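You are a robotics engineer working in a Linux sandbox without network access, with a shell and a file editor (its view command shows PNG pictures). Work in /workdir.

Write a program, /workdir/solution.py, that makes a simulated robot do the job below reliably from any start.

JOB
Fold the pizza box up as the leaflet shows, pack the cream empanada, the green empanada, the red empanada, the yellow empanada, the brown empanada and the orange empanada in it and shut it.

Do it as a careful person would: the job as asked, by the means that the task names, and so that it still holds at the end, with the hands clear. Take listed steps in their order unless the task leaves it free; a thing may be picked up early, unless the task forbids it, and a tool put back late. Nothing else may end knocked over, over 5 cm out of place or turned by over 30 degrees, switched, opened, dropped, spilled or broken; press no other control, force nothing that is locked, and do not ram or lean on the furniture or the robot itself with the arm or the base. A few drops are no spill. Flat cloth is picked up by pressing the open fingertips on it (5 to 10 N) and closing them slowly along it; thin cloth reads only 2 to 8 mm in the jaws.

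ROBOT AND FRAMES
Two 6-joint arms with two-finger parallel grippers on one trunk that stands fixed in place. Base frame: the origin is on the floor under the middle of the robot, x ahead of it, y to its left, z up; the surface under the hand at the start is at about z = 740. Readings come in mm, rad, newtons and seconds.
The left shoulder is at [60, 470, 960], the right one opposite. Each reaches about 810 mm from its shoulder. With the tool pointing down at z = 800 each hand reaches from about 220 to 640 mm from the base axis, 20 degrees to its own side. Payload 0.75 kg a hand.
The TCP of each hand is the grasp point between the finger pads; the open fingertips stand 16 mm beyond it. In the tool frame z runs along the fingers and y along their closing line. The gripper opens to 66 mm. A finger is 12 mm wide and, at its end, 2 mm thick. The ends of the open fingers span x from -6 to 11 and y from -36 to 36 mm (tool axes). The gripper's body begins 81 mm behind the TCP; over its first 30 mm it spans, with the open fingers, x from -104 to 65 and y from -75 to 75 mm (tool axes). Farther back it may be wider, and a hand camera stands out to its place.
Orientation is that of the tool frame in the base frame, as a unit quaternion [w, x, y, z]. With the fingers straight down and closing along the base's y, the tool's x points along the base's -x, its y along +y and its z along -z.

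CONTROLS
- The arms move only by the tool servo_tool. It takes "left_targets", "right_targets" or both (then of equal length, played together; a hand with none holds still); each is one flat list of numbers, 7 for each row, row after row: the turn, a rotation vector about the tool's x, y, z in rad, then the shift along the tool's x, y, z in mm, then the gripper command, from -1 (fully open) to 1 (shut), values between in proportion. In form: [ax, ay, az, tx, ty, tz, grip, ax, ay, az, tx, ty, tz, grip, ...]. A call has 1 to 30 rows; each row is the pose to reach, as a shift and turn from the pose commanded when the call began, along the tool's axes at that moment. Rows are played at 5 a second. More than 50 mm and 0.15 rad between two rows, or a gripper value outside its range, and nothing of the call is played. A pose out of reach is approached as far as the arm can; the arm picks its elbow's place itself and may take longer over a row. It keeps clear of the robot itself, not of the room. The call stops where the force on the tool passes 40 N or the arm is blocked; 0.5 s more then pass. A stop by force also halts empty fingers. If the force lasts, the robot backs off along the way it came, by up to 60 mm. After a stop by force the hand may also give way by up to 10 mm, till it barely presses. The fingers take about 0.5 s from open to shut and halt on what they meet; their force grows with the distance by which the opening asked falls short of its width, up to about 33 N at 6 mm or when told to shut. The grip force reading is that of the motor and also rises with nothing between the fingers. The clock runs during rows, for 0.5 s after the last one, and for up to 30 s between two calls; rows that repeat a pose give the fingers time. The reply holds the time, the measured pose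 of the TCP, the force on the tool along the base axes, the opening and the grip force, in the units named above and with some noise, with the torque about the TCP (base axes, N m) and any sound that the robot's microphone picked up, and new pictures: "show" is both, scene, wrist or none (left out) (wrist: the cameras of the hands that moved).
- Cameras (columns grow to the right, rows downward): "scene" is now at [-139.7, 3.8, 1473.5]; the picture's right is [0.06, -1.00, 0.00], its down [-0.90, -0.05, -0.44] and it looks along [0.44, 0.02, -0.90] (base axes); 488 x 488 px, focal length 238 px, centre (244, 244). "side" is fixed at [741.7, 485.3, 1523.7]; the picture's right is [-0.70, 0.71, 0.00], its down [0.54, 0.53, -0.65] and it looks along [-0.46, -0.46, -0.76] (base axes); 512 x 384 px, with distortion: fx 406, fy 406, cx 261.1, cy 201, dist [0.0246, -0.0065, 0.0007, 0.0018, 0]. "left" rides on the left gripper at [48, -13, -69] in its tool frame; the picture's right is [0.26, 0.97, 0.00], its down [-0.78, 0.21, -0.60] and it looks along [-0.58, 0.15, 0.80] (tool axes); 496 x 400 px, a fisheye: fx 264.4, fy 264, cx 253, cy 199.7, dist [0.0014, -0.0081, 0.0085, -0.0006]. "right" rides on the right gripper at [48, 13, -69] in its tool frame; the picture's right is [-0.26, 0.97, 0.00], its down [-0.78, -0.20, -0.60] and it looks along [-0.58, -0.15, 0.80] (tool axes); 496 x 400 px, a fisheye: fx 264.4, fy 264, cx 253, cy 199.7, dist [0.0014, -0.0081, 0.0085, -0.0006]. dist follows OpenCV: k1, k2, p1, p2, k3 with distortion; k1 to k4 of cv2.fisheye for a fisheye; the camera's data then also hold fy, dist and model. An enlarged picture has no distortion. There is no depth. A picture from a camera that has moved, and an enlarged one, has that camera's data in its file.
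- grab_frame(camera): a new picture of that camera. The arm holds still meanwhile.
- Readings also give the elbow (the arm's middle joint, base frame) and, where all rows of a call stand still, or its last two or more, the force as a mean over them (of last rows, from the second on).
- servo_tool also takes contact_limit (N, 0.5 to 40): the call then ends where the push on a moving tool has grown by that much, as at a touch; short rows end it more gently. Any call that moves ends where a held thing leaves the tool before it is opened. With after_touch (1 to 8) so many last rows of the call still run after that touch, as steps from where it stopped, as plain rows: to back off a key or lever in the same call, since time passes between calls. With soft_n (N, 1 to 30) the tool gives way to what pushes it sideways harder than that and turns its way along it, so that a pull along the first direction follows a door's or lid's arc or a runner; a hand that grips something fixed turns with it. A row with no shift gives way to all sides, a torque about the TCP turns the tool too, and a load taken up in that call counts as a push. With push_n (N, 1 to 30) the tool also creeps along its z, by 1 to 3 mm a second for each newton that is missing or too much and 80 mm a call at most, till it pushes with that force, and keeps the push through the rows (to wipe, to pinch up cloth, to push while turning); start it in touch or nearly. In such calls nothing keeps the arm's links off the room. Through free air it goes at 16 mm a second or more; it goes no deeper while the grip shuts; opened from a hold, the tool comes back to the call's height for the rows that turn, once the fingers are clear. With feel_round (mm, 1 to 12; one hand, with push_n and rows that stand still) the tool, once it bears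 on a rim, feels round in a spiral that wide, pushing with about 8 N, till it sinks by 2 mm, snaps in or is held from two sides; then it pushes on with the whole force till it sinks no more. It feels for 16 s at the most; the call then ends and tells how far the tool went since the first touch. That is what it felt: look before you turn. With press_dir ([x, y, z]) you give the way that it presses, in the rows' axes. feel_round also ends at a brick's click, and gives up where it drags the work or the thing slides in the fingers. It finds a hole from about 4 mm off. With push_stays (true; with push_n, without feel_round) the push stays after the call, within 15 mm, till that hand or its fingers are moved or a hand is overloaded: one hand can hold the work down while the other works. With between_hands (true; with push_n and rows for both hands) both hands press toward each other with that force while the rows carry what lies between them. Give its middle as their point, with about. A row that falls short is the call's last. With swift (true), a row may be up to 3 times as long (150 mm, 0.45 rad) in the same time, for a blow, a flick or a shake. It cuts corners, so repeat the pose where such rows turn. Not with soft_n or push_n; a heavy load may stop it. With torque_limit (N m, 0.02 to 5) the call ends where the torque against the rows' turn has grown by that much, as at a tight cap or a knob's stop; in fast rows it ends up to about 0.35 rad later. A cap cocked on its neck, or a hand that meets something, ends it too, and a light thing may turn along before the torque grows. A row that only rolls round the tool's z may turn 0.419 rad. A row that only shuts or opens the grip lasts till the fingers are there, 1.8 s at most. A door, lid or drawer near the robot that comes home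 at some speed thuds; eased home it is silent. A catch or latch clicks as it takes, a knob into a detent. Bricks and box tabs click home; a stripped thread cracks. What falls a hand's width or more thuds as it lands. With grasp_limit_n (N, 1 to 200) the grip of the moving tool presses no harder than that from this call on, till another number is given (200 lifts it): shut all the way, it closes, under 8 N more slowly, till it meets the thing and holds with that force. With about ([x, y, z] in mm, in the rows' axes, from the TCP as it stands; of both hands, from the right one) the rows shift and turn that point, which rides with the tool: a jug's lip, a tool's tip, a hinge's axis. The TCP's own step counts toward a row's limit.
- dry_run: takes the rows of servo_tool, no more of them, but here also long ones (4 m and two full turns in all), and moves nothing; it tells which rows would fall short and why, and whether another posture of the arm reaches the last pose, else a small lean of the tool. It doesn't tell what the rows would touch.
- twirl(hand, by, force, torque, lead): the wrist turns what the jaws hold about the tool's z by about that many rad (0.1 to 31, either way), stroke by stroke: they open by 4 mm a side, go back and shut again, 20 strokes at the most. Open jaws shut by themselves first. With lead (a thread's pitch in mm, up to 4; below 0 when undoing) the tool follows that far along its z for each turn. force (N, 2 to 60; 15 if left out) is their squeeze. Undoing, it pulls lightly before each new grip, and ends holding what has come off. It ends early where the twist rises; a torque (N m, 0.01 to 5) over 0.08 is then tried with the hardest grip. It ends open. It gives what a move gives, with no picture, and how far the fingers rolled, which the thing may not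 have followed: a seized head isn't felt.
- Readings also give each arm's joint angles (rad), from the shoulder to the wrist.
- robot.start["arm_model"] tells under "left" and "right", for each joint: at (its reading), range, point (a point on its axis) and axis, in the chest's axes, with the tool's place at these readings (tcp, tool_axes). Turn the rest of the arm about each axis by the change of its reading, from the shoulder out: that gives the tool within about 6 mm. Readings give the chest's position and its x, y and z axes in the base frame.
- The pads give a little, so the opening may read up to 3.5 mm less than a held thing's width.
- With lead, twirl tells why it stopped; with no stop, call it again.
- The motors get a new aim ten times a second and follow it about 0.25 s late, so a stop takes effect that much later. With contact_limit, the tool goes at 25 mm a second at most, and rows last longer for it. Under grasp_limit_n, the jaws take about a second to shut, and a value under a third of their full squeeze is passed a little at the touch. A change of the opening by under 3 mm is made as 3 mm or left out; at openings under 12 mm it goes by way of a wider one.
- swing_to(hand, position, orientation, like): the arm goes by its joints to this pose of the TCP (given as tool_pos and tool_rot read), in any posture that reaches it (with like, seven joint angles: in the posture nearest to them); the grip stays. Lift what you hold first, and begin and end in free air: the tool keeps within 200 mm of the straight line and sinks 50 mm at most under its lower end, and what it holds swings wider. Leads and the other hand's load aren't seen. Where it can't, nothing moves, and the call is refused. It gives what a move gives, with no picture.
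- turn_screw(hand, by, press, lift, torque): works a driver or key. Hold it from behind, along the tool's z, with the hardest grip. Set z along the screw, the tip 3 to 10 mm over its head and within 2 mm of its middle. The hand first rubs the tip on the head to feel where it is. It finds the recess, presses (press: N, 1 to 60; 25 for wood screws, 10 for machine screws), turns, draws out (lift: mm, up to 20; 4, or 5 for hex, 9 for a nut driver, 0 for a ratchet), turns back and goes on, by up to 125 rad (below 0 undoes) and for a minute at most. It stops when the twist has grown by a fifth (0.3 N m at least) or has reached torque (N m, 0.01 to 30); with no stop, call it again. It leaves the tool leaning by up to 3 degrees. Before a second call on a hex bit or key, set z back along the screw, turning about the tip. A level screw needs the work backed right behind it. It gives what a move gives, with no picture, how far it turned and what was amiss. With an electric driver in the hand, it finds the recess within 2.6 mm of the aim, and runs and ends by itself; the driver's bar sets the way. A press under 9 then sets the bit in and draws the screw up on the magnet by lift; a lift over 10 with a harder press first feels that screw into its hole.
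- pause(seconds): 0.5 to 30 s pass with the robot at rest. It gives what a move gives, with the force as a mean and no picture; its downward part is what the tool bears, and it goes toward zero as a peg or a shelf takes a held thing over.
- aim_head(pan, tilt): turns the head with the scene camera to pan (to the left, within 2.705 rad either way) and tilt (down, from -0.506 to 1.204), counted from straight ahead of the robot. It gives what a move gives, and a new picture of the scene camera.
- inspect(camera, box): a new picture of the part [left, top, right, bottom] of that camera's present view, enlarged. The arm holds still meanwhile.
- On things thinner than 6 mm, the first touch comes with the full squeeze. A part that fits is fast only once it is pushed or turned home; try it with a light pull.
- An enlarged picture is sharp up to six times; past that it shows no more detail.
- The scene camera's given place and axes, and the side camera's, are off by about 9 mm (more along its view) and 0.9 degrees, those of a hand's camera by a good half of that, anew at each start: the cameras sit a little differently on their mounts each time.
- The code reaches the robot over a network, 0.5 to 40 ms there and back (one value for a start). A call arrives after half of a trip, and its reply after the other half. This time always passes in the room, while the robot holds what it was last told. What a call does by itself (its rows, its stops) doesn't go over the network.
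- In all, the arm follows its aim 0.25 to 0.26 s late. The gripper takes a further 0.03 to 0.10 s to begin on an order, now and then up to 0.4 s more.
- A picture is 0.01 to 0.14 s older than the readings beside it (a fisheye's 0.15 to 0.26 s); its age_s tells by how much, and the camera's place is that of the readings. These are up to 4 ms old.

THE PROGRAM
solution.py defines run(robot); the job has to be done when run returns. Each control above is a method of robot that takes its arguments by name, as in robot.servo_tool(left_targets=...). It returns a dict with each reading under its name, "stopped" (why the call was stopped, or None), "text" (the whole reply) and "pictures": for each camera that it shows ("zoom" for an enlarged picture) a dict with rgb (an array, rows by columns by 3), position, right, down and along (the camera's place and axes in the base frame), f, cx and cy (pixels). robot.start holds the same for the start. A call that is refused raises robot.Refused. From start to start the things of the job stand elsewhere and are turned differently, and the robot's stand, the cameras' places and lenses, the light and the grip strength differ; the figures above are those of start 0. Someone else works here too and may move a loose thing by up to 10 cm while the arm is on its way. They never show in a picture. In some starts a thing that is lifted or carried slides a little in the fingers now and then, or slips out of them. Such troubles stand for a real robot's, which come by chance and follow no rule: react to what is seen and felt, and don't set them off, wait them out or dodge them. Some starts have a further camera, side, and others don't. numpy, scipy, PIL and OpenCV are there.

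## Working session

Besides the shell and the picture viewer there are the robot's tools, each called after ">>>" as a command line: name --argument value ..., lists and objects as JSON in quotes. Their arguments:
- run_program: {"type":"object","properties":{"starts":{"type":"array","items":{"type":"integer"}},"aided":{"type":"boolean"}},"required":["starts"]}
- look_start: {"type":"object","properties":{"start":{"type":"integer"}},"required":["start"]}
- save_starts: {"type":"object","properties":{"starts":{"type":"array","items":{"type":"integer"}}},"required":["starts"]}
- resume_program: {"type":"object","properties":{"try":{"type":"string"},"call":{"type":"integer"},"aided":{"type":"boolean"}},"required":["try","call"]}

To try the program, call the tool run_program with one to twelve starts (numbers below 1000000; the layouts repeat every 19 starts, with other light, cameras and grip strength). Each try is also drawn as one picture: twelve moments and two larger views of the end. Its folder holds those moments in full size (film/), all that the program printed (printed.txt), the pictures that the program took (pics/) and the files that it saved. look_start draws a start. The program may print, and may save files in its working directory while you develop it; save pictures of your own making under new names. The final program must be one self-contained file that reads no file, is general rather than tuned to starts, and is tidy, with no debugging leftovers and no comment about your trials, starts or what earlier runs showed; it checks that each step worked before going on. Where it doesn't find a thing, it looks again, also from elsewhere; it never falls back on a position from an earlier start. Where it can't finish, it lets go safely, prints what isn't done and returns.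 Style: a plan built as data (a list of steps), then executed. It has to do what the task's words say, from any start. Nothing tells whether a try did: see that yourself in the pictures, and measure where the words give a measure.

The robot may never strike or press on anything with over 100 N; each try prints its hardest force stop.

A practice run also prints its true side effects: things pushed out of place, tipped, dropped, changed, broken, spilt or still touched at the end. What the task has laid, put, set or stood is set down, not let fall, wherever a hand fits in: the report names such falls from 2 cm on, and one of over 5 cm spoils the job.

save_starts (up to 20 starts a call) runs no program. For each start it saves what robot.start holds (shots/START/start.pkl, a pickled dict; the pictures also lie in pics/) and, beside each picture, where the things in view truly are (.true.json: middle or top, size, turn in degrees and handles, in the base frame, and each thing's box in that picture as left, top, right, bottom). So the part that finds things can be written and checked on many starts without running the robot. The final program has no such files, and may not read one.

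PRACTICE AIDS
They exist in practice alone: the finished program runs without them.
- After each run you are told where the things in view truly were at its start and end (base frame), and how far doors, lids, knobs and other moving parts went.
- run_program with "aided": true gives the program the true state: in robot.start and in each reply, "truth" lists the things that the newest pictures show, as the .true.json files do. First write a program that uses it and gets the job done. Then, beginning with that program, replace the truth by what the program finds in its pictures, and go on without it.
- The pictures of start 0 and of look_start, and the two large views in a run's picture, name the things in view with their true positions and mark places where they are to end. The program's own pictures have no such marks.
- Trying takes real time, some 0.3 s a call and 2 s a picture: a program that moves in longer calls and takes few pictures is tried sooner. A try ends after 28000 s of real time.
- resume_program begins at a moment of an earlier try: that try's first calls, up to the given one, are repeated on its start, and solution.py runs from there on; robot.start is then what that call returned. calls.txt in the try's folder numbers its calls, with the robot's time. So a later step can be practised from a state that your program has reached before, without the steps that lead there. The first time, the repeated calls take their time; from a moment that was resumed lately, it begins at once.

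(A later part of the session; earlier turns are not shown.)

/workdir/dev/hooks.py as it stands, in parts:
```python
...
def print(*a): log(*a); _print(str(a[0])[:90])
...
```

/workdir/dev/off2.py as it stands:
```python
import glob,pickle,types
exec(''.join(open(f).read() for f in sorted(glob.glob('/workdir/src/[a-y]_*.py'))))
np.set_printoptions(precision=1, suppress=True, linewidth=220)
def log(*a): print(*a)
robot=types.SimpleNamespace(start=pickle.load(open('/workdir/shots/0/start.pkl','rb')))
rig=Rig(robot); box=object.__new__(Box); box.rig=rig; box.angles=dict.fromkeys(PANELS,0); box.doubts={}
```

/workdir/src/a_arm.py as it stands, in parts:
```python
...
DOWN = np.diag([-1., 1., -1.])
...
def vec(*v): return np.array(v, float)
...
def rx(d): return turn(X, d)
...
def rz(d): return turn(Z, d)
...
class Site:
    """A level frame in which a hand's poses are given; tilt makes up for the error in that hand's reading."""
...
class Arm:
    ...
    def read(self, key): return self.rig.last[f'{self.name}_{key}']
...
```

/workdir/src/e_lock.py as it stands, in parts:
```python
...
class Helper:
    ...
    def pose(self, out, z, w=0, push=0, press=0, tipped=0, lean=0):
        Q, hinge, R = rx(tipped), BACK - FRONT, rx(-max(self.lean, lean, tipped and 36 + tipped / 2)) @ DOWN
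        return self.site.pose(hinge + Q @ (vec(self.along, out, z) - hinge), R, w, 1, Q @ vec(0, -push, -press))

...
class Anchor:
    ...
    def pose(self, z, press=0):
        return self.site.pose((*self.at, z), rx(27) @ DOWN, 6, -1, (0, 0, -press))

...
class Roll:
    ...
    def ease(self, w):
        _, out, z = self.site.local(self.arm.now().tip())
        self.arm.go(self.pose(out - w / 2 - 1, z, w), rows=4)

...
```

View /workdir/tmp/a.png

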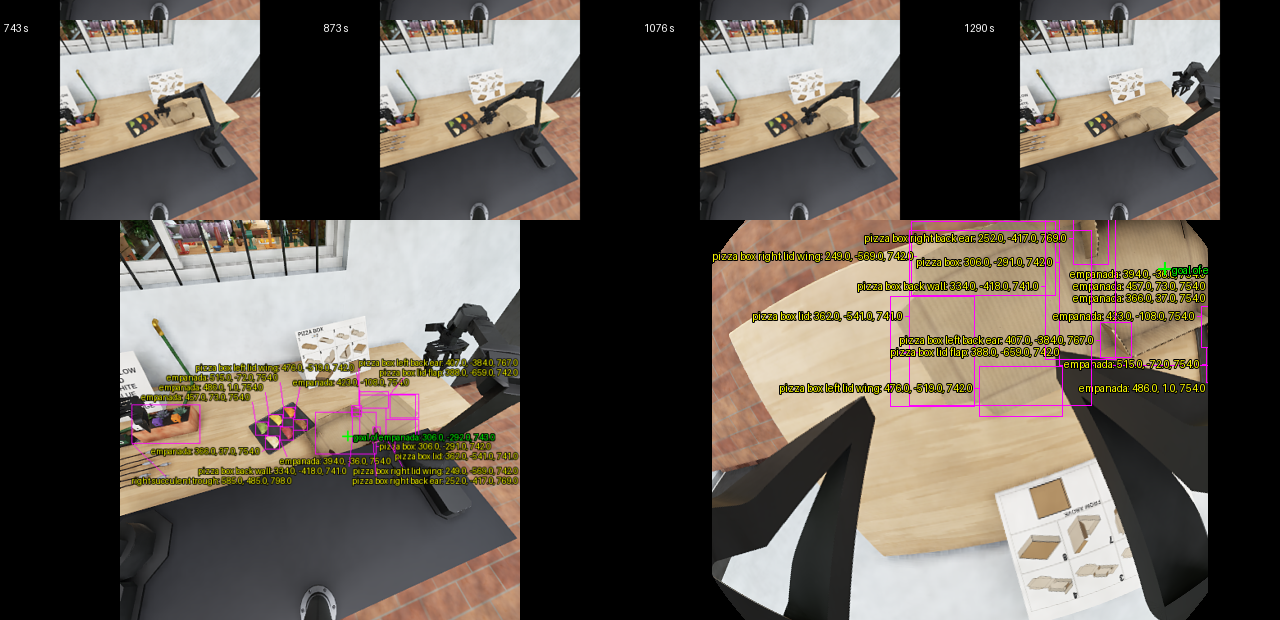

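```bash
cd /workdir && cat dev/plansim.py; cat > tmp/t.py <<'E'
exec(open('/workdir/dev/off2.py').read())
a=rig.left; print(a.length,a.hand,a.points[0],a.points[1],a.limits.T)
for x in (300,350,400):
  for yaw in (0,10,20):
    out=[]
    for lean,along,v,z,w in ((42,0,160,0,66),(50,0,160,0,66),(58,0,117,50,66),(53,-55,175,12,66),(58,-55,92,46,0),(46,-10,76,50,0),(58,-10,76,50,0)):
        y=-150
        while a.ease([Site(vec(x,y,743),rz(yaw)).pose((along,v,z),rx(-lean)@DOWN,w,1)])[0]>-1: y-=4
        out.append(y)
    print(x,yaw,out)
E
python3 tmp/t.py
```

```text
exec(open('/workdir/dev/off2.py').read())
import sys
src=open('/workdir/dev/hooks.py').read(); exec(src[src.index('def _back'):src.index('STEP, ARRANGED, RESUME')])
def load(n):
    for run in sorted(glob.glob('/workdir/runs/1[1-9]*_start*'))[::-1]:
        if int(run.split('start')[-1])%19!=n: continue
        fs=sorted(glob.glob(run+'/state_*.pkl'),key=lambda f:int(f.split('_')[-1][:-4]))
        if not fs or not fs[0].endswith('_2.pkl'): continue
        for f in fs[:3]:
            st=_back(pickle.load(open(f,'rb'))[3])
            if st.get('table'): return st
def drag(box,to): box.site=Site(vec(*to,743),box.site.axes); OUT.append('d')
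def swivel(box,wall,yaw): box.site=Site(box.site.origin,rz(yaw)); OUT.append('s')
AFTER={'raise the far side':{'far side':85},'raise the near side':{'near side':85},'crease the inner':{'inner':70},'raise the front':{'front':40},'roll the':{'front':90,'top':90,'inner':90,'far side':90,'near side':90},'bend the back':{'back':14},'far wing':{'far wing':90},'near wing':{'near wing':90},'the flap':{'flap':55},'raise the back':{'back':33,'lid':10}}
for e in ('near front','near back','far front','far back'): AFTER['turn the '+e]={e+' ear':75}
for n in range(19):
    st=load(n)
    if not st: print(n,'none'); continue
    vars(box).update(st); box.angles=dict.fromkeys(PANELS,0); T=box.table
    P=grid(np.arange(0,1000,5),np.arange(-1200,700,5),0); part=(T.maps[0]>0)|(P[...,0]<T.NEAR_STRIP)|(P[...,1]<T.RIGHT_STRIP)
    T.maps[1]=5*(distance_transform_edt(part)-distance_transform_edt(~part))
    cov=-T.room(np.array([box.site.world((u,207,0)) for u in range(-96,97,12)]),True).min()
    line='%2d '%n; moves=0
    if cov>0: box.site=box.site.sub((0,-cov-35,0))
    for i,s in enumerate(PLAN):
        if s.need:
            OUT=[]
            try: arrange(box,[l.need for l in PLAN[i:] if l.need])
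            except Stuck: OUT.append('STUCK')
            here=vec(*box.site.origin[:2],bearing(box.site.axes[:,0]))[None]; a,b=strain(box,here,s.need._replace(stretch=0))[0],crowding(box,here)[0]; moves+=len(OUT)
            L=norm(placed(here,AT_FRONT)-(60,470)).max()
            e=1
            try:
                if s.act is fold: f=Flap(box,s.arguments[0]); e=f.arm.ease([f.pose(30*(l>0),l,46) for l in range(-8,45,7)])[0]
                if s.act is turn_in: f=s.arguments[0](box,s.arguments[1]); e=f.arm.ease([f.pose(*t) for t in f.SWEEP])[0]
                if s.act is bend: e=Pinch(box,s.arguments[0]).ease+.1
            except Stuck: e=-9
            nm=''.join(w[0] for w in s.name.split() if w!='the')[:5]
            if a+b>6 or e<.12 or 'roll' in s.name or 'STUCK' in OUT or 'slide' in s.name: line+=' %s:%s(%d,%d,%d)%s%s%s'%(nm,''.join(OUT),*here[0],'!%d/%d'%(a,b) if a+b>6 else '','L%d'%L if s.need.left else '','e%.2f'%e if e<.12 else '')
        for k,v in AFTER.items():
            if k in s.name: box.angles.update(v)
    print(line,'moves',moves)
605.8354736694805 199.74068188528838 [ 59.9 470.1 912.1] [ 59.9 470.1 960.2] [[-3.1 -1.8  0.  -3.1 -1.8 -3.1]
 [ 3.1  1.2  3.1  3.1  2.2  3.1]]
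300 0 [-358, -382, -362, -426, -374, -314, -338]
300 10 [-374, -398, -378, -430, -374, -326, -354]
300 20 [-378, -402, -378, -414, -362, -326, -354]
350 0 [-334, -354, -334, -406, -354, -290, -314]
350 10 [-354, -378, -358, -414, -358, -306, -334]
350 20 [-362, -386, -366, -406, -350, -310, -338]
400 0 [-302, -322, -306, -382, -330, -262, -286]
400 10 [-330, -354, -330, -394, -338, -282, -310]
400 20 [-342, -366, -346, -394, -338, -290, -318]
```

```bash
cd /workdir; ls; wc src/*.py; cat src/a_arm.py
```

```text
__pycache__
dev
old
pics
runs
shots
solution.py
src
start0
tmp
  324  1928 15563 src/a_arm.py
  274  2142 15976 src/b_see.py
  254  1751 13639 src/c_box.py
  298  1904 15004 src/d_fold.py
  400  2247 18771 src/e_lock.py
  130   907  6986 src/f_pack.py
   80   529  4138 src/g_plan.py
 1760 11408 90077 total
import collections
import contextlib
import functools
import itertools
import re

import cv2
import numpy as np
from scipy.ndimage import distance_transform_edt, map_coordinates
from scipy.spatial.transform import Rotation

# ---------------------------------------------------------------- geometry (mm, degrees)

X, Y, Z = np.eye(3)
DOWN = np.diag([-1., 1., -1.])
TIP = np.array([5.4, 0, 16])
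OPEN = 66
TABLE = 740
CARD = 3


class Stuck(Exception):
    """A step that could not be done."""


def vec(*v): return np.array(v, float)
def norm(v, axis=-1): return np.linalg.norm(v, axis=axis)
def unit(v): return np.asarray(v, float) / norm(v)
def sind(d): return np.sin(np.radians(d))
def cosd(d): return np.cos(np.radians(d))
def bearing(v): return np.degrees(np.arctan2(v[1], v[0]))
def wrap(d): return (d + 180) % 360 - 180
def expr(v): return Rotation.from_rotvec(np.asarray(v, float)).as_matrix()
def logr(R): return Rotation.from_matrix(R).as_rotvec()
def turn(axis, d): return expr(unit(axis) * np.radians(d))
def rx(d): return turn(X, d)
def ry(d): return turn(Y, d)
def rz(d): return turn(Z, d)
def floats(v): return [float(x) for x in v]
def first(items): return items[0]
def last(items): return items[-1]


class Pose:
    """Place and turn of the TCP, the opening, the opening to ask for, and the wrench the hand is to exert."""

    def __init__(self, p, R, w, load=np.zeros(6), jaw=None):
        self.p, self.R, self.w, self.load = np.array(p, float), R, w, load
        self.jaw = w if jaw is None else jaw

    def tip(self, finger=0):
        return self.p + self.R @ (TIP + Y * finger * self.w / 2)

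    def clears_platform(self):
        x, _, z = (self.p + BODY @ self.R.T).T
        return ((x > PLATFORM_X) | (z > PLATFORM_Z)).all()

    def moved(self, shift):
        return Pose(self.p + shift, self.R, self.w, self.load, self.jaw)

    def blend(self, other, t):
        def mix(a, b): return a + (b - a) * t
        return Pose(mix(self.p, other.p), self.R @ expr(logr(self.R.T @ other.R) * t), mix(self.w, other.w),
                    mix(self.load, other.load), mix(self.jaw, other.jaw))


class Site:
    """A level frame in which a hand's poses are given; tilt makes up for the error in that hand's reading."""

    def __init__(self, origin=np.zeros(3), axes=np.eye(3), tilt=np.eye(3)):
        self.origin, self.axes, self.tilt = origin, axes, tilt

    def sub(self, at, way=0):
        return Site(self.world(at), self.axes @ rz(way), self.tilt)

    def world(self, at):
        return self.origin + self.axes @ np.asarray(at, float)

    def local(self, point):
        return (point - self.origin) @ self.axes

    def pose(self, at, R, w, finger=0, force=(0, 0, 0), moment=(0, 0, 0), jaw=None):
        """The pose that has one fingertip (or, for finger 0, the middle between the tips) at a place."""
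        R = self.tilt @ self.axes @ R
        lever, force = R @ (TIP + Y * finger * w / 2), self.axes @ force
        load = np.r_[force, np.cross(lever / 1000, force) + self.axes @ moment]
        return Pose(self.world(at) - lever, R, w, load, jaw)


ROOM = Site()

# ---------------------------------------------------------------- arms

JOINTS = [0, 1, 3, 4, 5, 6]
SPRING = vec(68, 330, 190, 70, 80, 25)              # N m per rad
STICK = vec(3.7, 11.3, 9.5, 5, 3, 8) / 1000         # rad that a joint lags by its friction
SAG = vec(0, 36, 20, 50, 45, 0) / 1000              # rad per metre of lever under the hand's weight

BODY = np.array([(x, y, z) for z in (-81, -111) for x, y in ((-104, 0), (65, 0), (0, 75), (0, -75))])
PLATFORM_X, PLATFORM_Z = 185, 865
PARK = {'left': vec(330, 400, 1030), 'right': vec(300, -620, 1050)}


class Arm:
    """One arm. Its orders lead the wanted poses by what the soft joints will give."""

    def __init__(self, rig, name):
        self.rig, self.name = rig, name
        model, chest = rig.arm_model[name], np.array(rig.last['chest position'])
        self.axes = [unit(model['axis'][j]) for j in JOINTS]
        self.points = [chest + model['point'][j] for j in JOINTS]
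        self.rest, self.limits = np.array(model['at'])[JOINTS], np.array(model['range'])[JOINTS]
        self.tcp, self.frame = chest + model['tcp'], Rotation.from_matrix(np.array(model['tool_axes']).T).as_matrix()
        self.length, self.hand = norm(np.diff(np.array(self.points)[[1, 2, 4]], axis=0)).sum(), norm(self.tcp - self.points[4])
        self.lag, self.lead, self.stick = np.zeros(6), np.zeros(6), 1
        self.mount, self.mount_merit = np.zeros(3), -1
        self.error, self.errors = np.zeros(6), []
        self.goal = self.now()
        self.sync()

    def read(self, key): return self.rig.last[f'{self.name}_{key}']
    def joints(self): return np.array(self.read('joint angles'))[JOINTS]
    def force(self): return np.array(self.read('wrist_force'))
    def grip(self): return self.read('finger_force')

    def now(self):
        w, x, y, z = self.read('tool_rot')
        return Pose(self.read('tool_pos'), Rotation.from_quat([x, y, z, w]).as_matrix(), self.read('width'))

    def view(self):
        self.rig.call('pause', seconds=.6)
        picture = self.rig.call('grab_frame', camera=self.name)['pictures'][self.name]
        if self.mount_merit < .42 and self.now().w > OPEN - 3:
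            self.mount, self.mount_merit = max((self.mount, self.mount_merit), mount_error(View(picture), self.now()), key=last)
        return View(picture, self.now().R @ self.mount)

    def note_error(self, error):
        self.error = error
        self.errors.append((self.goal, error))

    def likely_error(self):
        """The shift and turn by which this hand's reading was off in poses like the present one."""
        weights = [.02 + np.exp(-2 * norm(logr(pose.R.T @ self.goal.R)) ** 2 - (norm(pose.p - self.goal.p) / 200) ** 2)
                   for pose, _ in self.errors]
        return np.average([error for _, error in self.errors], 0, weights) if weights else self.error

    def sync(self):
        now = self.now()
        self.order = Pose(now.p + self.lead[:3] * 1000, expr(self.lead[3:]) @ now.R, now.w, jaw=self.goal.jaw)

    def resync(self):
        """After a stop the orders count from another pose; the motors' effort tells how far that leads the hand."""
        J = self.forward(self.joints())[2]
        self.lead = J @ (SAG * J[2] - J.T @ np.r_[self.force(), self.read('moment')] / SPRING)
        self.sync()

    def forward(self, q):
        R, t, joints = np.eye(3), np.zeros(3), []
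        for axis, point, angle in zip(self.axes, self.points, q - self.rest):
            a, p = R @ axis, R @ point + t
            Q = expr(a * angle)
            R, t = Q @ R, Q @ (t - p) + p
            joints.append((a, p))
        tcp, (axes, points) = R @ self.tcp + t, np.moveaxis(joints, 1, 0)
        return tcp, R @ self.frame, np.c_[np.cross(axes, tcp - points) / 1000, axes].T

    def solve(self, pose, q):
        for _ in range(25):
            p, R, J = self.forward(q)
            error = np.r_[(pose.p - p) / 1000, logr(pose.R @ R.T)]
            if np.abs(error).max() < 5e-5:
                break
            step = J.T @ np.linalg.solve(J @ J.T + 1e-6 * np.eye(6), error)
            q = q + step * min(1, .4 / np.abs(step).max())
        return q, J, np.abs(error).max() < 1e-3

    def ease(self, poses):
        """How far (rad) the joints stay from their ends along these poses, and the posture for the first."""
        if max(norm(pose.p - self.hand * pose.R[:, 2] - self.points[1]) for pose in poses) > self.length - 6:
            return -9, None
        q = vec(-np.radians(bearing(poses[0].p - self.points[0])), .3, 1.4, 0, 1.4, 0)
        q[5] = np.radians(bearing(self.forward(q)[1].T @ poses[0].R[:, 0]))
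        path = []
        for pose in poses:
            q, _, reached = self.solve(pose, q)
            if not reached:
                return -9, None
            path.append(q)
        choices = []
        for wrist in (np.array(path), path * vec(1, 1, 1, 1, -1, 1) + vec(0, 0, 0, np.pi, 0, np.pi)):
            wrist -= 2 * np.pi * np.round((wrist.max(0) + wrist.min(0)) / 4 / np.pi)
            choices.append((min((wrist - self.limits[:, 0]).min(), (self.limits[:, 1] - wrist).min(), np.abs(wrist[:, 4]).min()), wrist[0]))
        return max(choices, key=lambda choice: choice[0] - abs(choice[1][3]) / 50)

    def above(self, pose):
        """The pose raised over all that stands on the table, and drawn toward the shoulder if it is out of reach there."""
        inward = unit((self.points[0] - pose.p) * (1, 1, 0))
        raised = [Pose(pose.p + Z * max(self.rig.overhead - pose.p[2], 0) + inward * by, pose.R, OPEN) for by in (0, 25, 50, 90, -40)]
        return next((at for at in raised if self.ease([at])[0] > .12), raised[0])

    def travel(self, pose, posture=None):
        """Goes to a pose in free air, over all that stands on the table and with the wrist wound as in this posture."""
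        posture, here = self.ease([pose])[1] if posture is None else posture, self.goal
        if posture is None:
            raise Stuck(f'the {self.name} hand does not reach that far')
        if np.abs(posture - self.joints())[[3, 5]].max() > 1.2 or norm(pose.p - here.p) > 130:
            start, end = self.above(here), self.above(pose)
            if start.p[2] > here.p[2] + 10:
                self.go(start, step=45, free=True)
            x, y, z, w = Rotation.from_matrix(end.R).as_quat()
            self.rig.call('swing_to', hand=self.name, position=floats(end.p), orientation=floats((w, x, y, z)),
                          like=floats(np.insert(posture, 2, 0)))
            self.order = self.goal = Pose(end.p, end.R, self.goal.w, jaw=self.goal.jaw)
            self.lag, self.stick = np.zeros(6), 1
        self.go(pose, step=40, free=True, grasp_limit_n=200)

    def park(self):
        if norm(self.goal.p - PARK[self.name]) > 30:
            self.travel(Pose(PARK[self.name], DOWN, OPEN))

    def withdraw(self):
        """Lets go and backs out along the fingers from wherever the hand is."""
        now, self.stick = self.now(), 1
        if now.p[2] < self.rig.overhead - 10:
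            w = min(now.w + 14, OPEN)
            self.go(Pose(now.p, now.R, w), Pose(now.p - 80 * now.R[:, 2], now.R, w), step=12, rows=3, free=True)

    def follow(self, poses):
        """The Jacobian, the joints' lag and their longest step at each of these poses."""
        (q, J, _), lag = self.solve(self.goal, self.joints()), self.lag
        states = [(J, lag, 0)]
        for pose in poses:
            after, J, _ = self.solve(pose, q)
            lag, stride, q = np.clip(lag + (after - q) / .002, -1, 1), np.abs(after - q).max(), after
            states.append((J, lag, stride))
        return states

    def rub(self, *poses):
        """The force that the joints' friction adds to the reading: now, or after these poses."""
        J, lag, _ = self.follow(poses)[-1]
        return -np.linalg.solve(J.T, SPRING * STICK * self.stick * lag)[:3]

    def go(self, *way, step=30., turn_step=5., rows=1, jaw_step=25., free=False, slips=3, **options):
        """Moves through the poses and returns why it stopped, if it did.

        free says that the hand ends in free air, slips how often it goes on after the card has left the fingers."""
        poses = []
        for a, b in zip((self.goal, *way), way):
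            n = int(np.ceil(max(rows, norm(b.p - a.p) / step, np.degrees(norm(logr(a.R.T @ b.R))) / turn_step,
                                abs(b.jaw - a.jaw) / jaw_step, norm(b.load - a.load) / 10)))
            poses += [a.blend(b, (i + 1) / n) for i in range(n)]
        orders, before = [], self.order
        for pose, (J, self.lag, stride) in zip(poses, self.follow(poses)[1:]):
            self.lead = J @ (STICK * self.stick * self.lag + SAG * J[2] + J.T @ pose.load / SPRING)
            order = Pose(pose.p + self.lead[:3] * 1000, expr(self.lead[3:]) @ pose.R, pose.w, jaw=pose.jaw)
            n = 1 + int(max(norm(order.p - before.p) / 48, norm(logr(before.R.T @ order.R)) / .145,
                            min(stride / .12, 4) * pose.load.any()))
            orders += [(before.blend(order, (i + 1) / n), pose) for i in range(n)]
            before = order
        while orders:
            part, base = orders[:30], self.order
            flat = [v for o, _ in part for v in (*logr(base.R.T @ o.R), *(o.p - base.p) @ base.R, np.clip(1 - o.jaw / 33, -1, 1))]
            reply = self.rig.call('servo_tool', **{self.name + '_targets': floats(flat)}, **options)
            row = re.search(r'stopped in row (\d+)', reply['text'])
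            played = int(row[1]) if row else len(part)
            (self.order, self.goal), orders = part[played - 1], orders[played:]
            if 'commanded pose is now the measured' in reply['text'] or 'out of reach' in reply['text']:
                now = self.now()
                self.goal = Pose(now.p, now.R, now.w, jaw=self.goal.jaw)
                for arm in self.rig.arms:
                    arm.resync()
            if slips and 'held thing' in reply['text']:
                for arm in self.rig.arms:
                    if arm.goal.load.any():
                        arm.go(arm.goal, slips=0)
                return self.go(*(pose for _, pose in orders or part[-1:]), jaw_step=jaw_step, free=free, slips=slips - 1, **options)
            if reply['stopped'] or 'out of reach' in reply['text']:
                return reply['stopped'] or 'out of reach'
        if free:
            self.sync()
        return None

    def settle(self, site, finger, pose=None):
        """Shifts the site so that the place where this fingertip has come to rest is the place that the pose meant."""
        pose = pose or self.goal
        shift = self.now().tip(finger) - pose.tip(finger)
        site.origin, self.goal = site.origin + shift, pose.moved(shift)

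    def touch(self, pose, depth=30):
        """Lowers the hand from this pose till it no longer follows; returns the pose at the height where it rests."""
        light = Pose(pose.p, pose.R, pose.w, jaw=pose.jaw)
        self.go(light)
        for down in range(5, depth + 6, 5):
            before = self.now().p[2]
            if self.go(light.moved(-Z * down), rows=2) or (before - self.now().p[2] < 2 and self.force()[2] > 5):
                return pose.moved(Z * (self.now().p[2] - pose.p[2]))
        raise Stuck('the fingers met nothing')

    def bear(self, pose, most=33, rounds=5):
        """Goes to a loaded pose and corrects the load till the reading shows its downward force."""
        wanted, scale = -pose.load[2], .85
        for _ in range(rounds):
            if self.go(Pose(pose.p, pose.R, pose.w, pose.load * scale, pose.jaw), rows=2, slips=0):
                return False
            missing = min(wanted - self.force()[2], most - norm(self.force()))
            if missing < 2.5:
                return True
            scale += min(.7 * missing, 10) / wanted
        return False


class Rig:
    def __init__(self, robot):
        self.robot, self.last, self.arm_model = robot, robot.start, robot.start['arm_model']
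        self.arms = self.left, self.right = Arm(self, 'left'), Arm(self, 'right')
        self.clicks, self.overhead = 0, TABLE + 150

    def call(self, tool, **arguments):
        reply = getattr(self.robot, tool)(**arguments)
        if 'right_tool_pos' in reply:
            self.last = reply
        self.clicks += sum(line.count('click') for line in reply['text'].splitlines() if line.startswith('heard'))
        return reply
```

```bash
cd /workdir; cat src/b_see.py
```

```text
# ---------------------------------------------------------------- the blank: origin on its floor, y toward the front wall

# name: parent, a point of the crease, the way out from the crease, outline
PANELS = {
    'floor': (None, None, None, [(-101.4, -106.6), (101.4, -106.6), (101.4, 106.6), (-101.4, 106.6)]),
    'front': ('floor', (0, 106.6), 90, [(102, 106.6), (102, 154.7), (-102, 154.7), (-102, 106.6)]),
    'top': ('front', (0, 154.7), 90, [(99, 154.7), (99, 161.4), (-99, 161.4), (-99, 154.7)]),
    'inner': ('top', (0, 161.4), 90, [(99, 161.4), (96.5, 207.3), (-96.5, 207.3), (-99, 161.4)]),
    'back': ('floor', (0, -106.6), -90, [(102, -106.6), (102, -155), (-102, -155), (-102, -106.6)]),
    'lid': ('back', (0, -155), -90, [(97, -155), (97, -358), (-97, -358), (-97, -155)]),
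    'flap': ('lid', (0, -358), -90, [(92.5, -358), (81, -398), (-81, -398), (-92.5, -358)]),
}
for _side, _e in (('far', 1), ('near', -1)):
    for _name, _parent, _point, _way, _outline in (
            ('side', 'floor', (101.4, 0), 90 - 90 * _e, [(101.4, 103.1), (149, 103.1), (149, -103.1), (101.4, -103.1)]),
            ('front ear', _side + ' side', (0, 103.1), 90, [(105, 103.1), (105, 163), (138, 163), (148, 142), (148, 103.1)]),
            ('back ear', _side + ' side', (0, -103.1), -90, [(105, -103.1), (105, -158), (138, -158), (148, -139), (148, -103.1)]),
            ('wing', 'lid', (97, 0), 90 - 90 * _e, [(97, -161), (114, -171), (137, -204), (137, -337), (97, -351)])):
        PANELS[f'{_side} {_name}'] = (_parent, (_point[0] * _e, _point[1]), _way, [(x * _e, y) for x, y in _outline])


def panel_frames(angles):
    """The turn and shift that take each panel from the flat blank to its folded place."""
    frames = {'floor': (np.eye(3), np.zeros(3))}
    for name, (parent, point, way, _) in PANELS.items():
        if parent:
            (R, t), Q, p = frames[parent], turn(rz(way) @ -Y, angles.get(name, 0)), vec(*point, -CARD / 2)
            frames[name] = (R @ Q, R @ (p - Q @ p) + t)
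    return frames


def lineage(name):
    return [name] + lineage(PANELS[name][0]) if name else []


def blank_pieces():
    """The creases, cut edges and slots in short pieces: the panel of each, the one across it, its middle and its run."""
    lines = [('floor', 'floor', (37.5 * e, 100), (74.5 * e, 100)) for e in (1, -1)]
    for name, (parent, _, _, outline) in PANELS.items():
        if parent:
            lines.append((parent, name, outline[-1], outline[0]))
            for a, b in zip(outline, outline[1:]):
                middle = (vec(*a) + b) / 2
                if not any(p == name and abs((middle - q) @ rz(way)[:2, 0]) < .1 for p, q, way, _ in PANELS.values()):
                    lines.append((name, name, a, b))
    pieces = []
    for owner, other, a, b in lines:
        a, b = vec(*a, -CARD / 2), vec(*b, -CARD / 2)
        n = int(round(norm(b - a) / 12))
        pieces += [(owner, other, a + (b - a) * (i + .5) / n, (b - a) / n) for i in range(n)]
    return (np.array(column) for column in zip(*pieces))


OWNERS, OTHERS, MIDDLES, RUNS = blank_pieces()


def folded_pieces(frames):
    R, t = (np.array([frames[name][k] for name in OWNERS]) for k in (0, 1))
    return np.einsum('nij,nj->ni', R, MIDDLES) + t, np.einsum('nij,nj->ni', R, RUNS)


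def hidden(points, eye, frames):
    """Which of the pieces lie behind another panel."""
    result = np.zeros(len(points), bool)
    for name, (R, t) in frames.items():
        a, e = ((p - t) @ R + Z * CARD / 2 for p in (points, eye))
        k = a[:, 2] / (a[:, 2] - e[2] + 1e-9)
        outline = np.array(PANELS[name][3])
        run, to = np.roll(outline, -1, 0) - outline, (a + (e - a) * k[:, None])[:, None, :2] - outline
        side = run[:, 0] * to[..., 1] - run[:, 1] * to[..., 0]
        result |= (k * norm(e - a) > 2) & (k < 1) & ((side > 0).all(1) | (side < 0).all(1)) & (OWNERS != name) & (OTHERS != name)
    return result


# ---------------------------------------------------------------- pictures

WAYS = 16


def blurred(image, width):
    return cv2.GaussianBlur(image, (0, 0), width)


def disc(size):
    return cv2.getStructuringElement(cv2.MORPH_ELLIPSE, (size, size))


class View:
    """A picture whose camera's given place is put right by a turn and a shift."""

    def __init__(self, picture, shift=np.zeros(3), Q=np.eye(3)):
        self.camera, self.rgb = picture, np.ascontiguousarray(picture['rgb'])
        self.R = Q @ Rotation.from_matrix(np.array([picture[k] for k in ('right', 'down', 'along')]).T).as_matrix()
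        self.p = Q @ picture['position'] + shift
        self.log = np.log(self.rgb.astype(np.float32) + 16)

    def pixels(self, points):
        camera = self.camera
        x, y, z = np.moveaxis((points - self.p) @ self.R, -1, 0)
        if camera.get('model') == 'fisheye':
            r = np.hypot(x, y) + 1e-9
            t = np.arctan2(r, z)
            k = t * np.polyval([*camera['dist'][::-1], 1], np.minimum(t * t, 2)) / r
        else:
            k = 1 / np.maximum(z, 1)
        return np.stack([camera['cx'] + camera['f'] * x * k, camera['cy'] + camera.get('fy', camera['f']) * y * k], -1) - .5

    def sample(self, image, points):
        """What the image shows at these points of the room."""
        return cv2.remap(image, self.pixels(points).astype(np.float32), None, cv2.INTER_LINEAR)

    def lit(self):
        """Where the picture is not covered by the black robot."""
        light = blurred(self.rgb.max(2), 1)
        return cv2.morphologyEx((light > .42 * np.percentile(light, 70)).astype(np.float32), cv2.MORPH_CLOSE, disc(9))

    def tones(self):
        """How much lighter, redder and yellower than the table each pixel is."""
        tones = self.log @ np.array([(1 / 3, 1 / 3, 1 / 3), (1, -1, 0), (.5, .5, -1)], np.float32).T
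        return tones - np.median(tones[(tones[..., 2] > np.percentile(tones[..., 2], 90) / 2) & (self.lit > 0)], 0)

    def lines(self):
        """How much each pixel looks like an edge or a crease: by tolerance (1, 2, 4, 8 and 16 pixels) and direction."""
        grey, tint = self.log.mean(2), self.log[..., 0] - self.log[..., 2]
        steps = [np.gradient(blurred(image, width) - blurred(image, 3.5)) for image, width in ((grey * 3.5, .9), (tint * 4, 1.3))]
        dips = [[np.gradient(g) for g in np.gradient(blurred(grey, width) * width ** 2 * gain)] for width, gain in ((1.1, 7), (2.6, 3))]
        responses, (v, u) = [], np.mgrid[-12:13, -12:13]
        for way in np.arange(WAYS) * 180 / WAYS:
            s, c = cosd(way), -sind(way)
            kernel = np.exp(-(u * s - v * c) ** 2 / 60 - (u * c + v * s) ** 2 / .5)
            across = [s * dv + c * du for dv, du in steps] + [s * s * h[0][0] + 2 * s * c * h[0][1] + c * c * h[1][1] for h in dips]
            a, b, fine, wide = (cv2.filter2D(image.astype(np.float32), -1, kernel / kernel.sum()) for image in across)
            responses.append(np.maximum(np.abs(a) + np.abs(b), np.maximum(fine, wide)) ** 2)
        maps = [np.array(responses) / (blurred(cv2.dilate(np.max(responses, 0), disc(9)), 2) + .045 ** 2)]
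        for size in (3, 3, 5, 9, 17):
            maps.append([blurred(cv2.dilate(np.minimum(image, 1), disc(size)), size / 5) for image in maps[-1]])
        return np.maximum(np.array(maps[1:]), .3 * (1 - self.lit))


def mount_error(view, pose):
    """How far the hand camera sits from its given place (tool axes), from the outline of the fingertips."""
    corners = np.array([(14.8, 9.5, -4), (10.5, .3, 15.6), (.3, 0, 16), (-3.5, 0, -4)]) + Y * pose.w / 2
    edges = np.array([np.linspace(a, b, 8)[1:-1] for a, b in zip(corners, corners[1:])])
    edges = pose.p + np.concatenate([edges, edges * (1, -1, 1)]) @ pose.R.T
    at = view.pixels(edges)
    out = (at[:, -1] - at[:, 0])[:, ::-1] * (1, -1)
    within = np.repeat(view.pixels(pose.p + np.array([(6, e * (pose.w / 2 + 1), 6) for e in (1, -1)]) @ pose.R.T), 3, 0)
    out *= (np.sign(((at.mean(1) - within) * out).sum(1)) / norm(out))[:, None]
    best = np.zeros(3)
    for span, count, blur in ((20, 33, 2), (2.5, 21, .8)):
        grey = cv2.GaussianBlur(view.rgb.mean(2).astype(np.float32), (0, 0), blur)
        shifts = best + np.stack(np.meshgrid(*[np.linspace(-span, span, count)] * 3), -1).reshape(-1, 3)
        at = view.pixels(edges - (shifts @ pose.R.T)[:, None, None])
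        inside, outside = (map_coordinates(grey, np.moveaxis(at + e * blur * out[:, None], -1, 0)[::-1], order=1) for e in (-1, 1))
        scores = np.sqrt(np.maximum(outside - inside, 0) / np.percentile(grey, 65)).mean(2)
        best, worst_edge = shifts[scores.mean(1).argmax()], scores[scores.mean(1).argmax()].min()
    return best, worst_edge


class Sketch:
    """The lines of the blank that one camera would see, were the blank at c with the axes B."""

    def __init__(self, view, c, B, angles, without=()):
        frames, eye = panel_frames(angles), (view.p - c) @ B
        middle, run = folded_pieces(frames)
        at, ahead = (view.pixels(c + p @ B.T) for p in (middle, middle + run))
        wanted = np.isin(OWNERS, [name for name in PANELS if not set(lineage(name)) & set(without)])
        self.seen = wanted & ~hidden(middle, eye, frames) & ((at > 4) & (at < vec(*view.lit.shape[::-1]) - 5)).all(1)
        self.view, self.c, self.B, self.angles, self.middle = view, c, B, angles, middle[self.seen]
        self.points, at, along = c + self.middle @ B.T, at[self.seen], (ahead - at)[self.seen]
        self.way = np.round(bearing(along.T) / 180 * WAYS).astype(int) % WAYS
        self.normal = along[:, ::-1] * (-1, 1) / norm(along)[:, None]
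        self.scale = np.maximum(view.camera['f'] / norm(self.middle - eye), .7)
        to = at[:, None] - at
        alike = (np.abs(self.normal @ self.normal.T) > .95) * np.exp(-((to * self.normal).sum(2) / self.scale / 4) ** 2)
        crowd = (alike * np.maximum(1 - np.abs((to * along).sum(2)) / norm(along) ** 2, 0)).sum(0)
        self.weight = np.minimum(norm(along) / self.scale / 12, 1) / crowd

    def read(self, at, tolerance):
        level = np.clip(np.round(np.log2(tolerance * self.scale)).astype(int), 0, 4)
        u, v = np.moveaxis(np.clip(np.round(at).astype(int), 0, np.array(self.view.lit.shape[::-1]) - 1), -1, 0)
        return self.view.lines[level, self.way, v, u]

    def merit(self):
        return self.weight @ (self.read(self.view.pixels(self.points), 1.2) - .33)

    def match(self):
        weight = self.weight * self.view.sample(self.view.lit, self.points[None])[0]
        return weight @ self.read(self.view.pixels(self.points), 1.2) / (weight.sum() + 3)

    def align(self, pivot, loose, sigma, spent, tries, tolerances):
        """Draws the most promising of the tried changes to the picture's lines; returns the one that ends best."""
        bends = np.array([(folded_pieces(panel_frames({**self.angles, name: self.angles.get(name, 0) + 1}))[0][self.seen]
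                           - self.middle) @ self.B.T for name in loose]).reshape(len(loose), *self.points.shape)

        def pixels(changes):
            Q = Rotation.from_rotvec(changes[:, 3:6], degrees=True).as_matrix()
            return self.view.pixels((self.points - pivot + np.tensordot(changes[:, 6:], bends, 1)) @ Q.transpose(0, 2, 1)
                                    + pivot + changes[:, None, :3])

        def merit(changes, tolerance):
            return self.read(pixels(changes), tolerance) @ self.weight - .4 * (((changes + spent) / sigma) ** 2).sum(1)
        J = ((pixels(np.eye(len(sigma))) - self.view.pixels(self.points)) * self.normal).sum(2) / self.scale
        tries = tries[np.argsort(-np.concatenate([merit(part, tolerances[0]) for part in np.array_split(tries, 8)]))[:40]]
        for tolerance in np.repeat(tolerances, 3):
            at = pixels(tries)
            low, middle, high = (self.read(at + self.normal * (e * tolerance * self.scale)[:, None], tolerance) ** 2 for e in (-1.3, 0, 1.3))
            weight = self.weight * (low + middle + high) / (low + middle + high + .3) / (tolerance ** 2 + 2)
            H = (J * weight[:, None]) @ J.T + np.diag(sigma ** -2.)
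            pull = (weight * 1.6 * tolerance * (high - low) / (low + middle + high + .01)) @ J.T - (tries + spent) / sigma ** 2
            tries = tries + np.linalg.solve(H, pull[..., None])[..., 0]
        return tries[merit(tries, tolerances[-1]).argmax()]


def fit_blank(view, c, B, angles, pivot, spread, loose, without=(), count=1200):
    """Moves and folds the model till it matches the picture.

    spread is the doubt in the pose (three shifts, three turns about the pivot), loose that in single creases."""
    sigma = vec(*spread, *loose.values())
    spent, tries = 0 * sigma, np.random.default_rng(0).normal(size=(count, len(sigma))) * sigma
    for tolerances in ((10, 5, 2.5, 1.2)[spread[0] < 8:], (2.5, 1.2)):
        change = Sketch(view, c, B, angles, without).align(pivot, loose, sigma, spent, tries, tolerances)
        spent, tries, Q = spent + change, tries[:16] / np.maximum(sigma, 4), expr(np.radians(change[3:6]))
        c, B = pivot + Q @ (c - pivot) + change[:3], Q @ B
        angles = {**angles, **{name: angles.get(name, 0) + more for name, more in zip(loose, change[6:])}}
    return Sketch(view, c, B, angles, without)


def grid(xs, ys, z):
    return np.stack(np.meshgrid(xs, ys, [z], indexing='ij'), -1)[:, :, 0].astype(float)


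COLOURS = {'cream': (.21, -.09, -.09), 'green': (-.2, -.25, .21), 'red': (-.33, .57, .05),
           'yellow': (.02, -.06, .43), 'brown': (-.36, .19, .19), 'orange': (-.2, .25, .56)}


def spot(view, colour, near, within):
    """The best half moon of this colour about a place: how well it fits, its middle and the way of its straight edge."""
    span = np.arange(-within - 48, within + 49, 2)
    places = grid(near[0] + span, near[1] + span, TABLE + 10)
    alike = np.exp(-(((view.sample(view.tones, places) - COLOURS[colour]) * (.35, 1, 1)) ** 2).sum(2) / .035).astype(np.float32)
    best = (-1, near, 0)
    for way in range(0, 360, 5):
        u, v, _ = np.moveaxis(grid(*[np.arange(-48, 49, 2)] * 2, 0) @ rz(way), -1, 0)
        depth = np.minimum(v + 20.5, 38.5 - np.hypot(u, v + 17))
        inside, ring = np.clip(depth, 0, 2), np.clip(4 - np.abs(depth + 4), 0, 2)
        scores = cv2.matchTemplate(alike, (inside / inside.sum() - ring / ring.sum()).astype(np.float32), cv2.TM_CCORR)
        if scores.max() > best[0]:
            best = (scores.max(), places[24:, 24:][np.unravel_index(scores.argmax(), scores.shape)], way)
    return best


class Table:
    """A map of the bare table top."""

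    CORNER, CELL, NEAR_STRIP, RIGHT_STRIP = vec(0, -1200), 5, 290, -620

    def __init__(self, view, known):
        places = grid(np.arange(0, 1000, self.CELL), np.arange(-1200, 700, self.CELL), TABLE)
        tones, on_card = view.sample(blurred(view.tones, .7) + 9, places), norm(places - known) < 90
        light, red, yellow = np.moveaxis(tones - np.median(tones[on_card], 0), -1, 0)
        wood = (light > -.3) & (np.abs(red - .3 * yellow + .04) < .1) & (np.abs(yellow) < .2)
        parts = cv2.connectedComponents(cv2.morphologyEx(cv2.medianBlur(wood.astype(np.uint8), 5), cv2.MORPH_OPEN, disc(21)))[1]
        bare = (cv2.dilate((parts == np.bincount(parts[on_card]).argmax()).astype(np.uint8), disc(5)) > 0) & (wood | (parts > 0))
        self.maps = [self.CELL * (distance_transform_edt(part) - distance_transform_edt(~part))
                     for part in (bare, bare | (places[..., 0] < self.NEAR_STRIP) | (places[..., 1] < self.RIGHT_STRIP))]

    def room(self, points, overhang=False):
        """How far these points are from other things and from the table's edges, but for the near and the right one if they may overhang."""
        return map_coordinates(self.maps[overhang], np.moveaxis((points[..., :2] - self.CORNER) / self.CELL, -1, 0), order=1, mode='nearest')
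```

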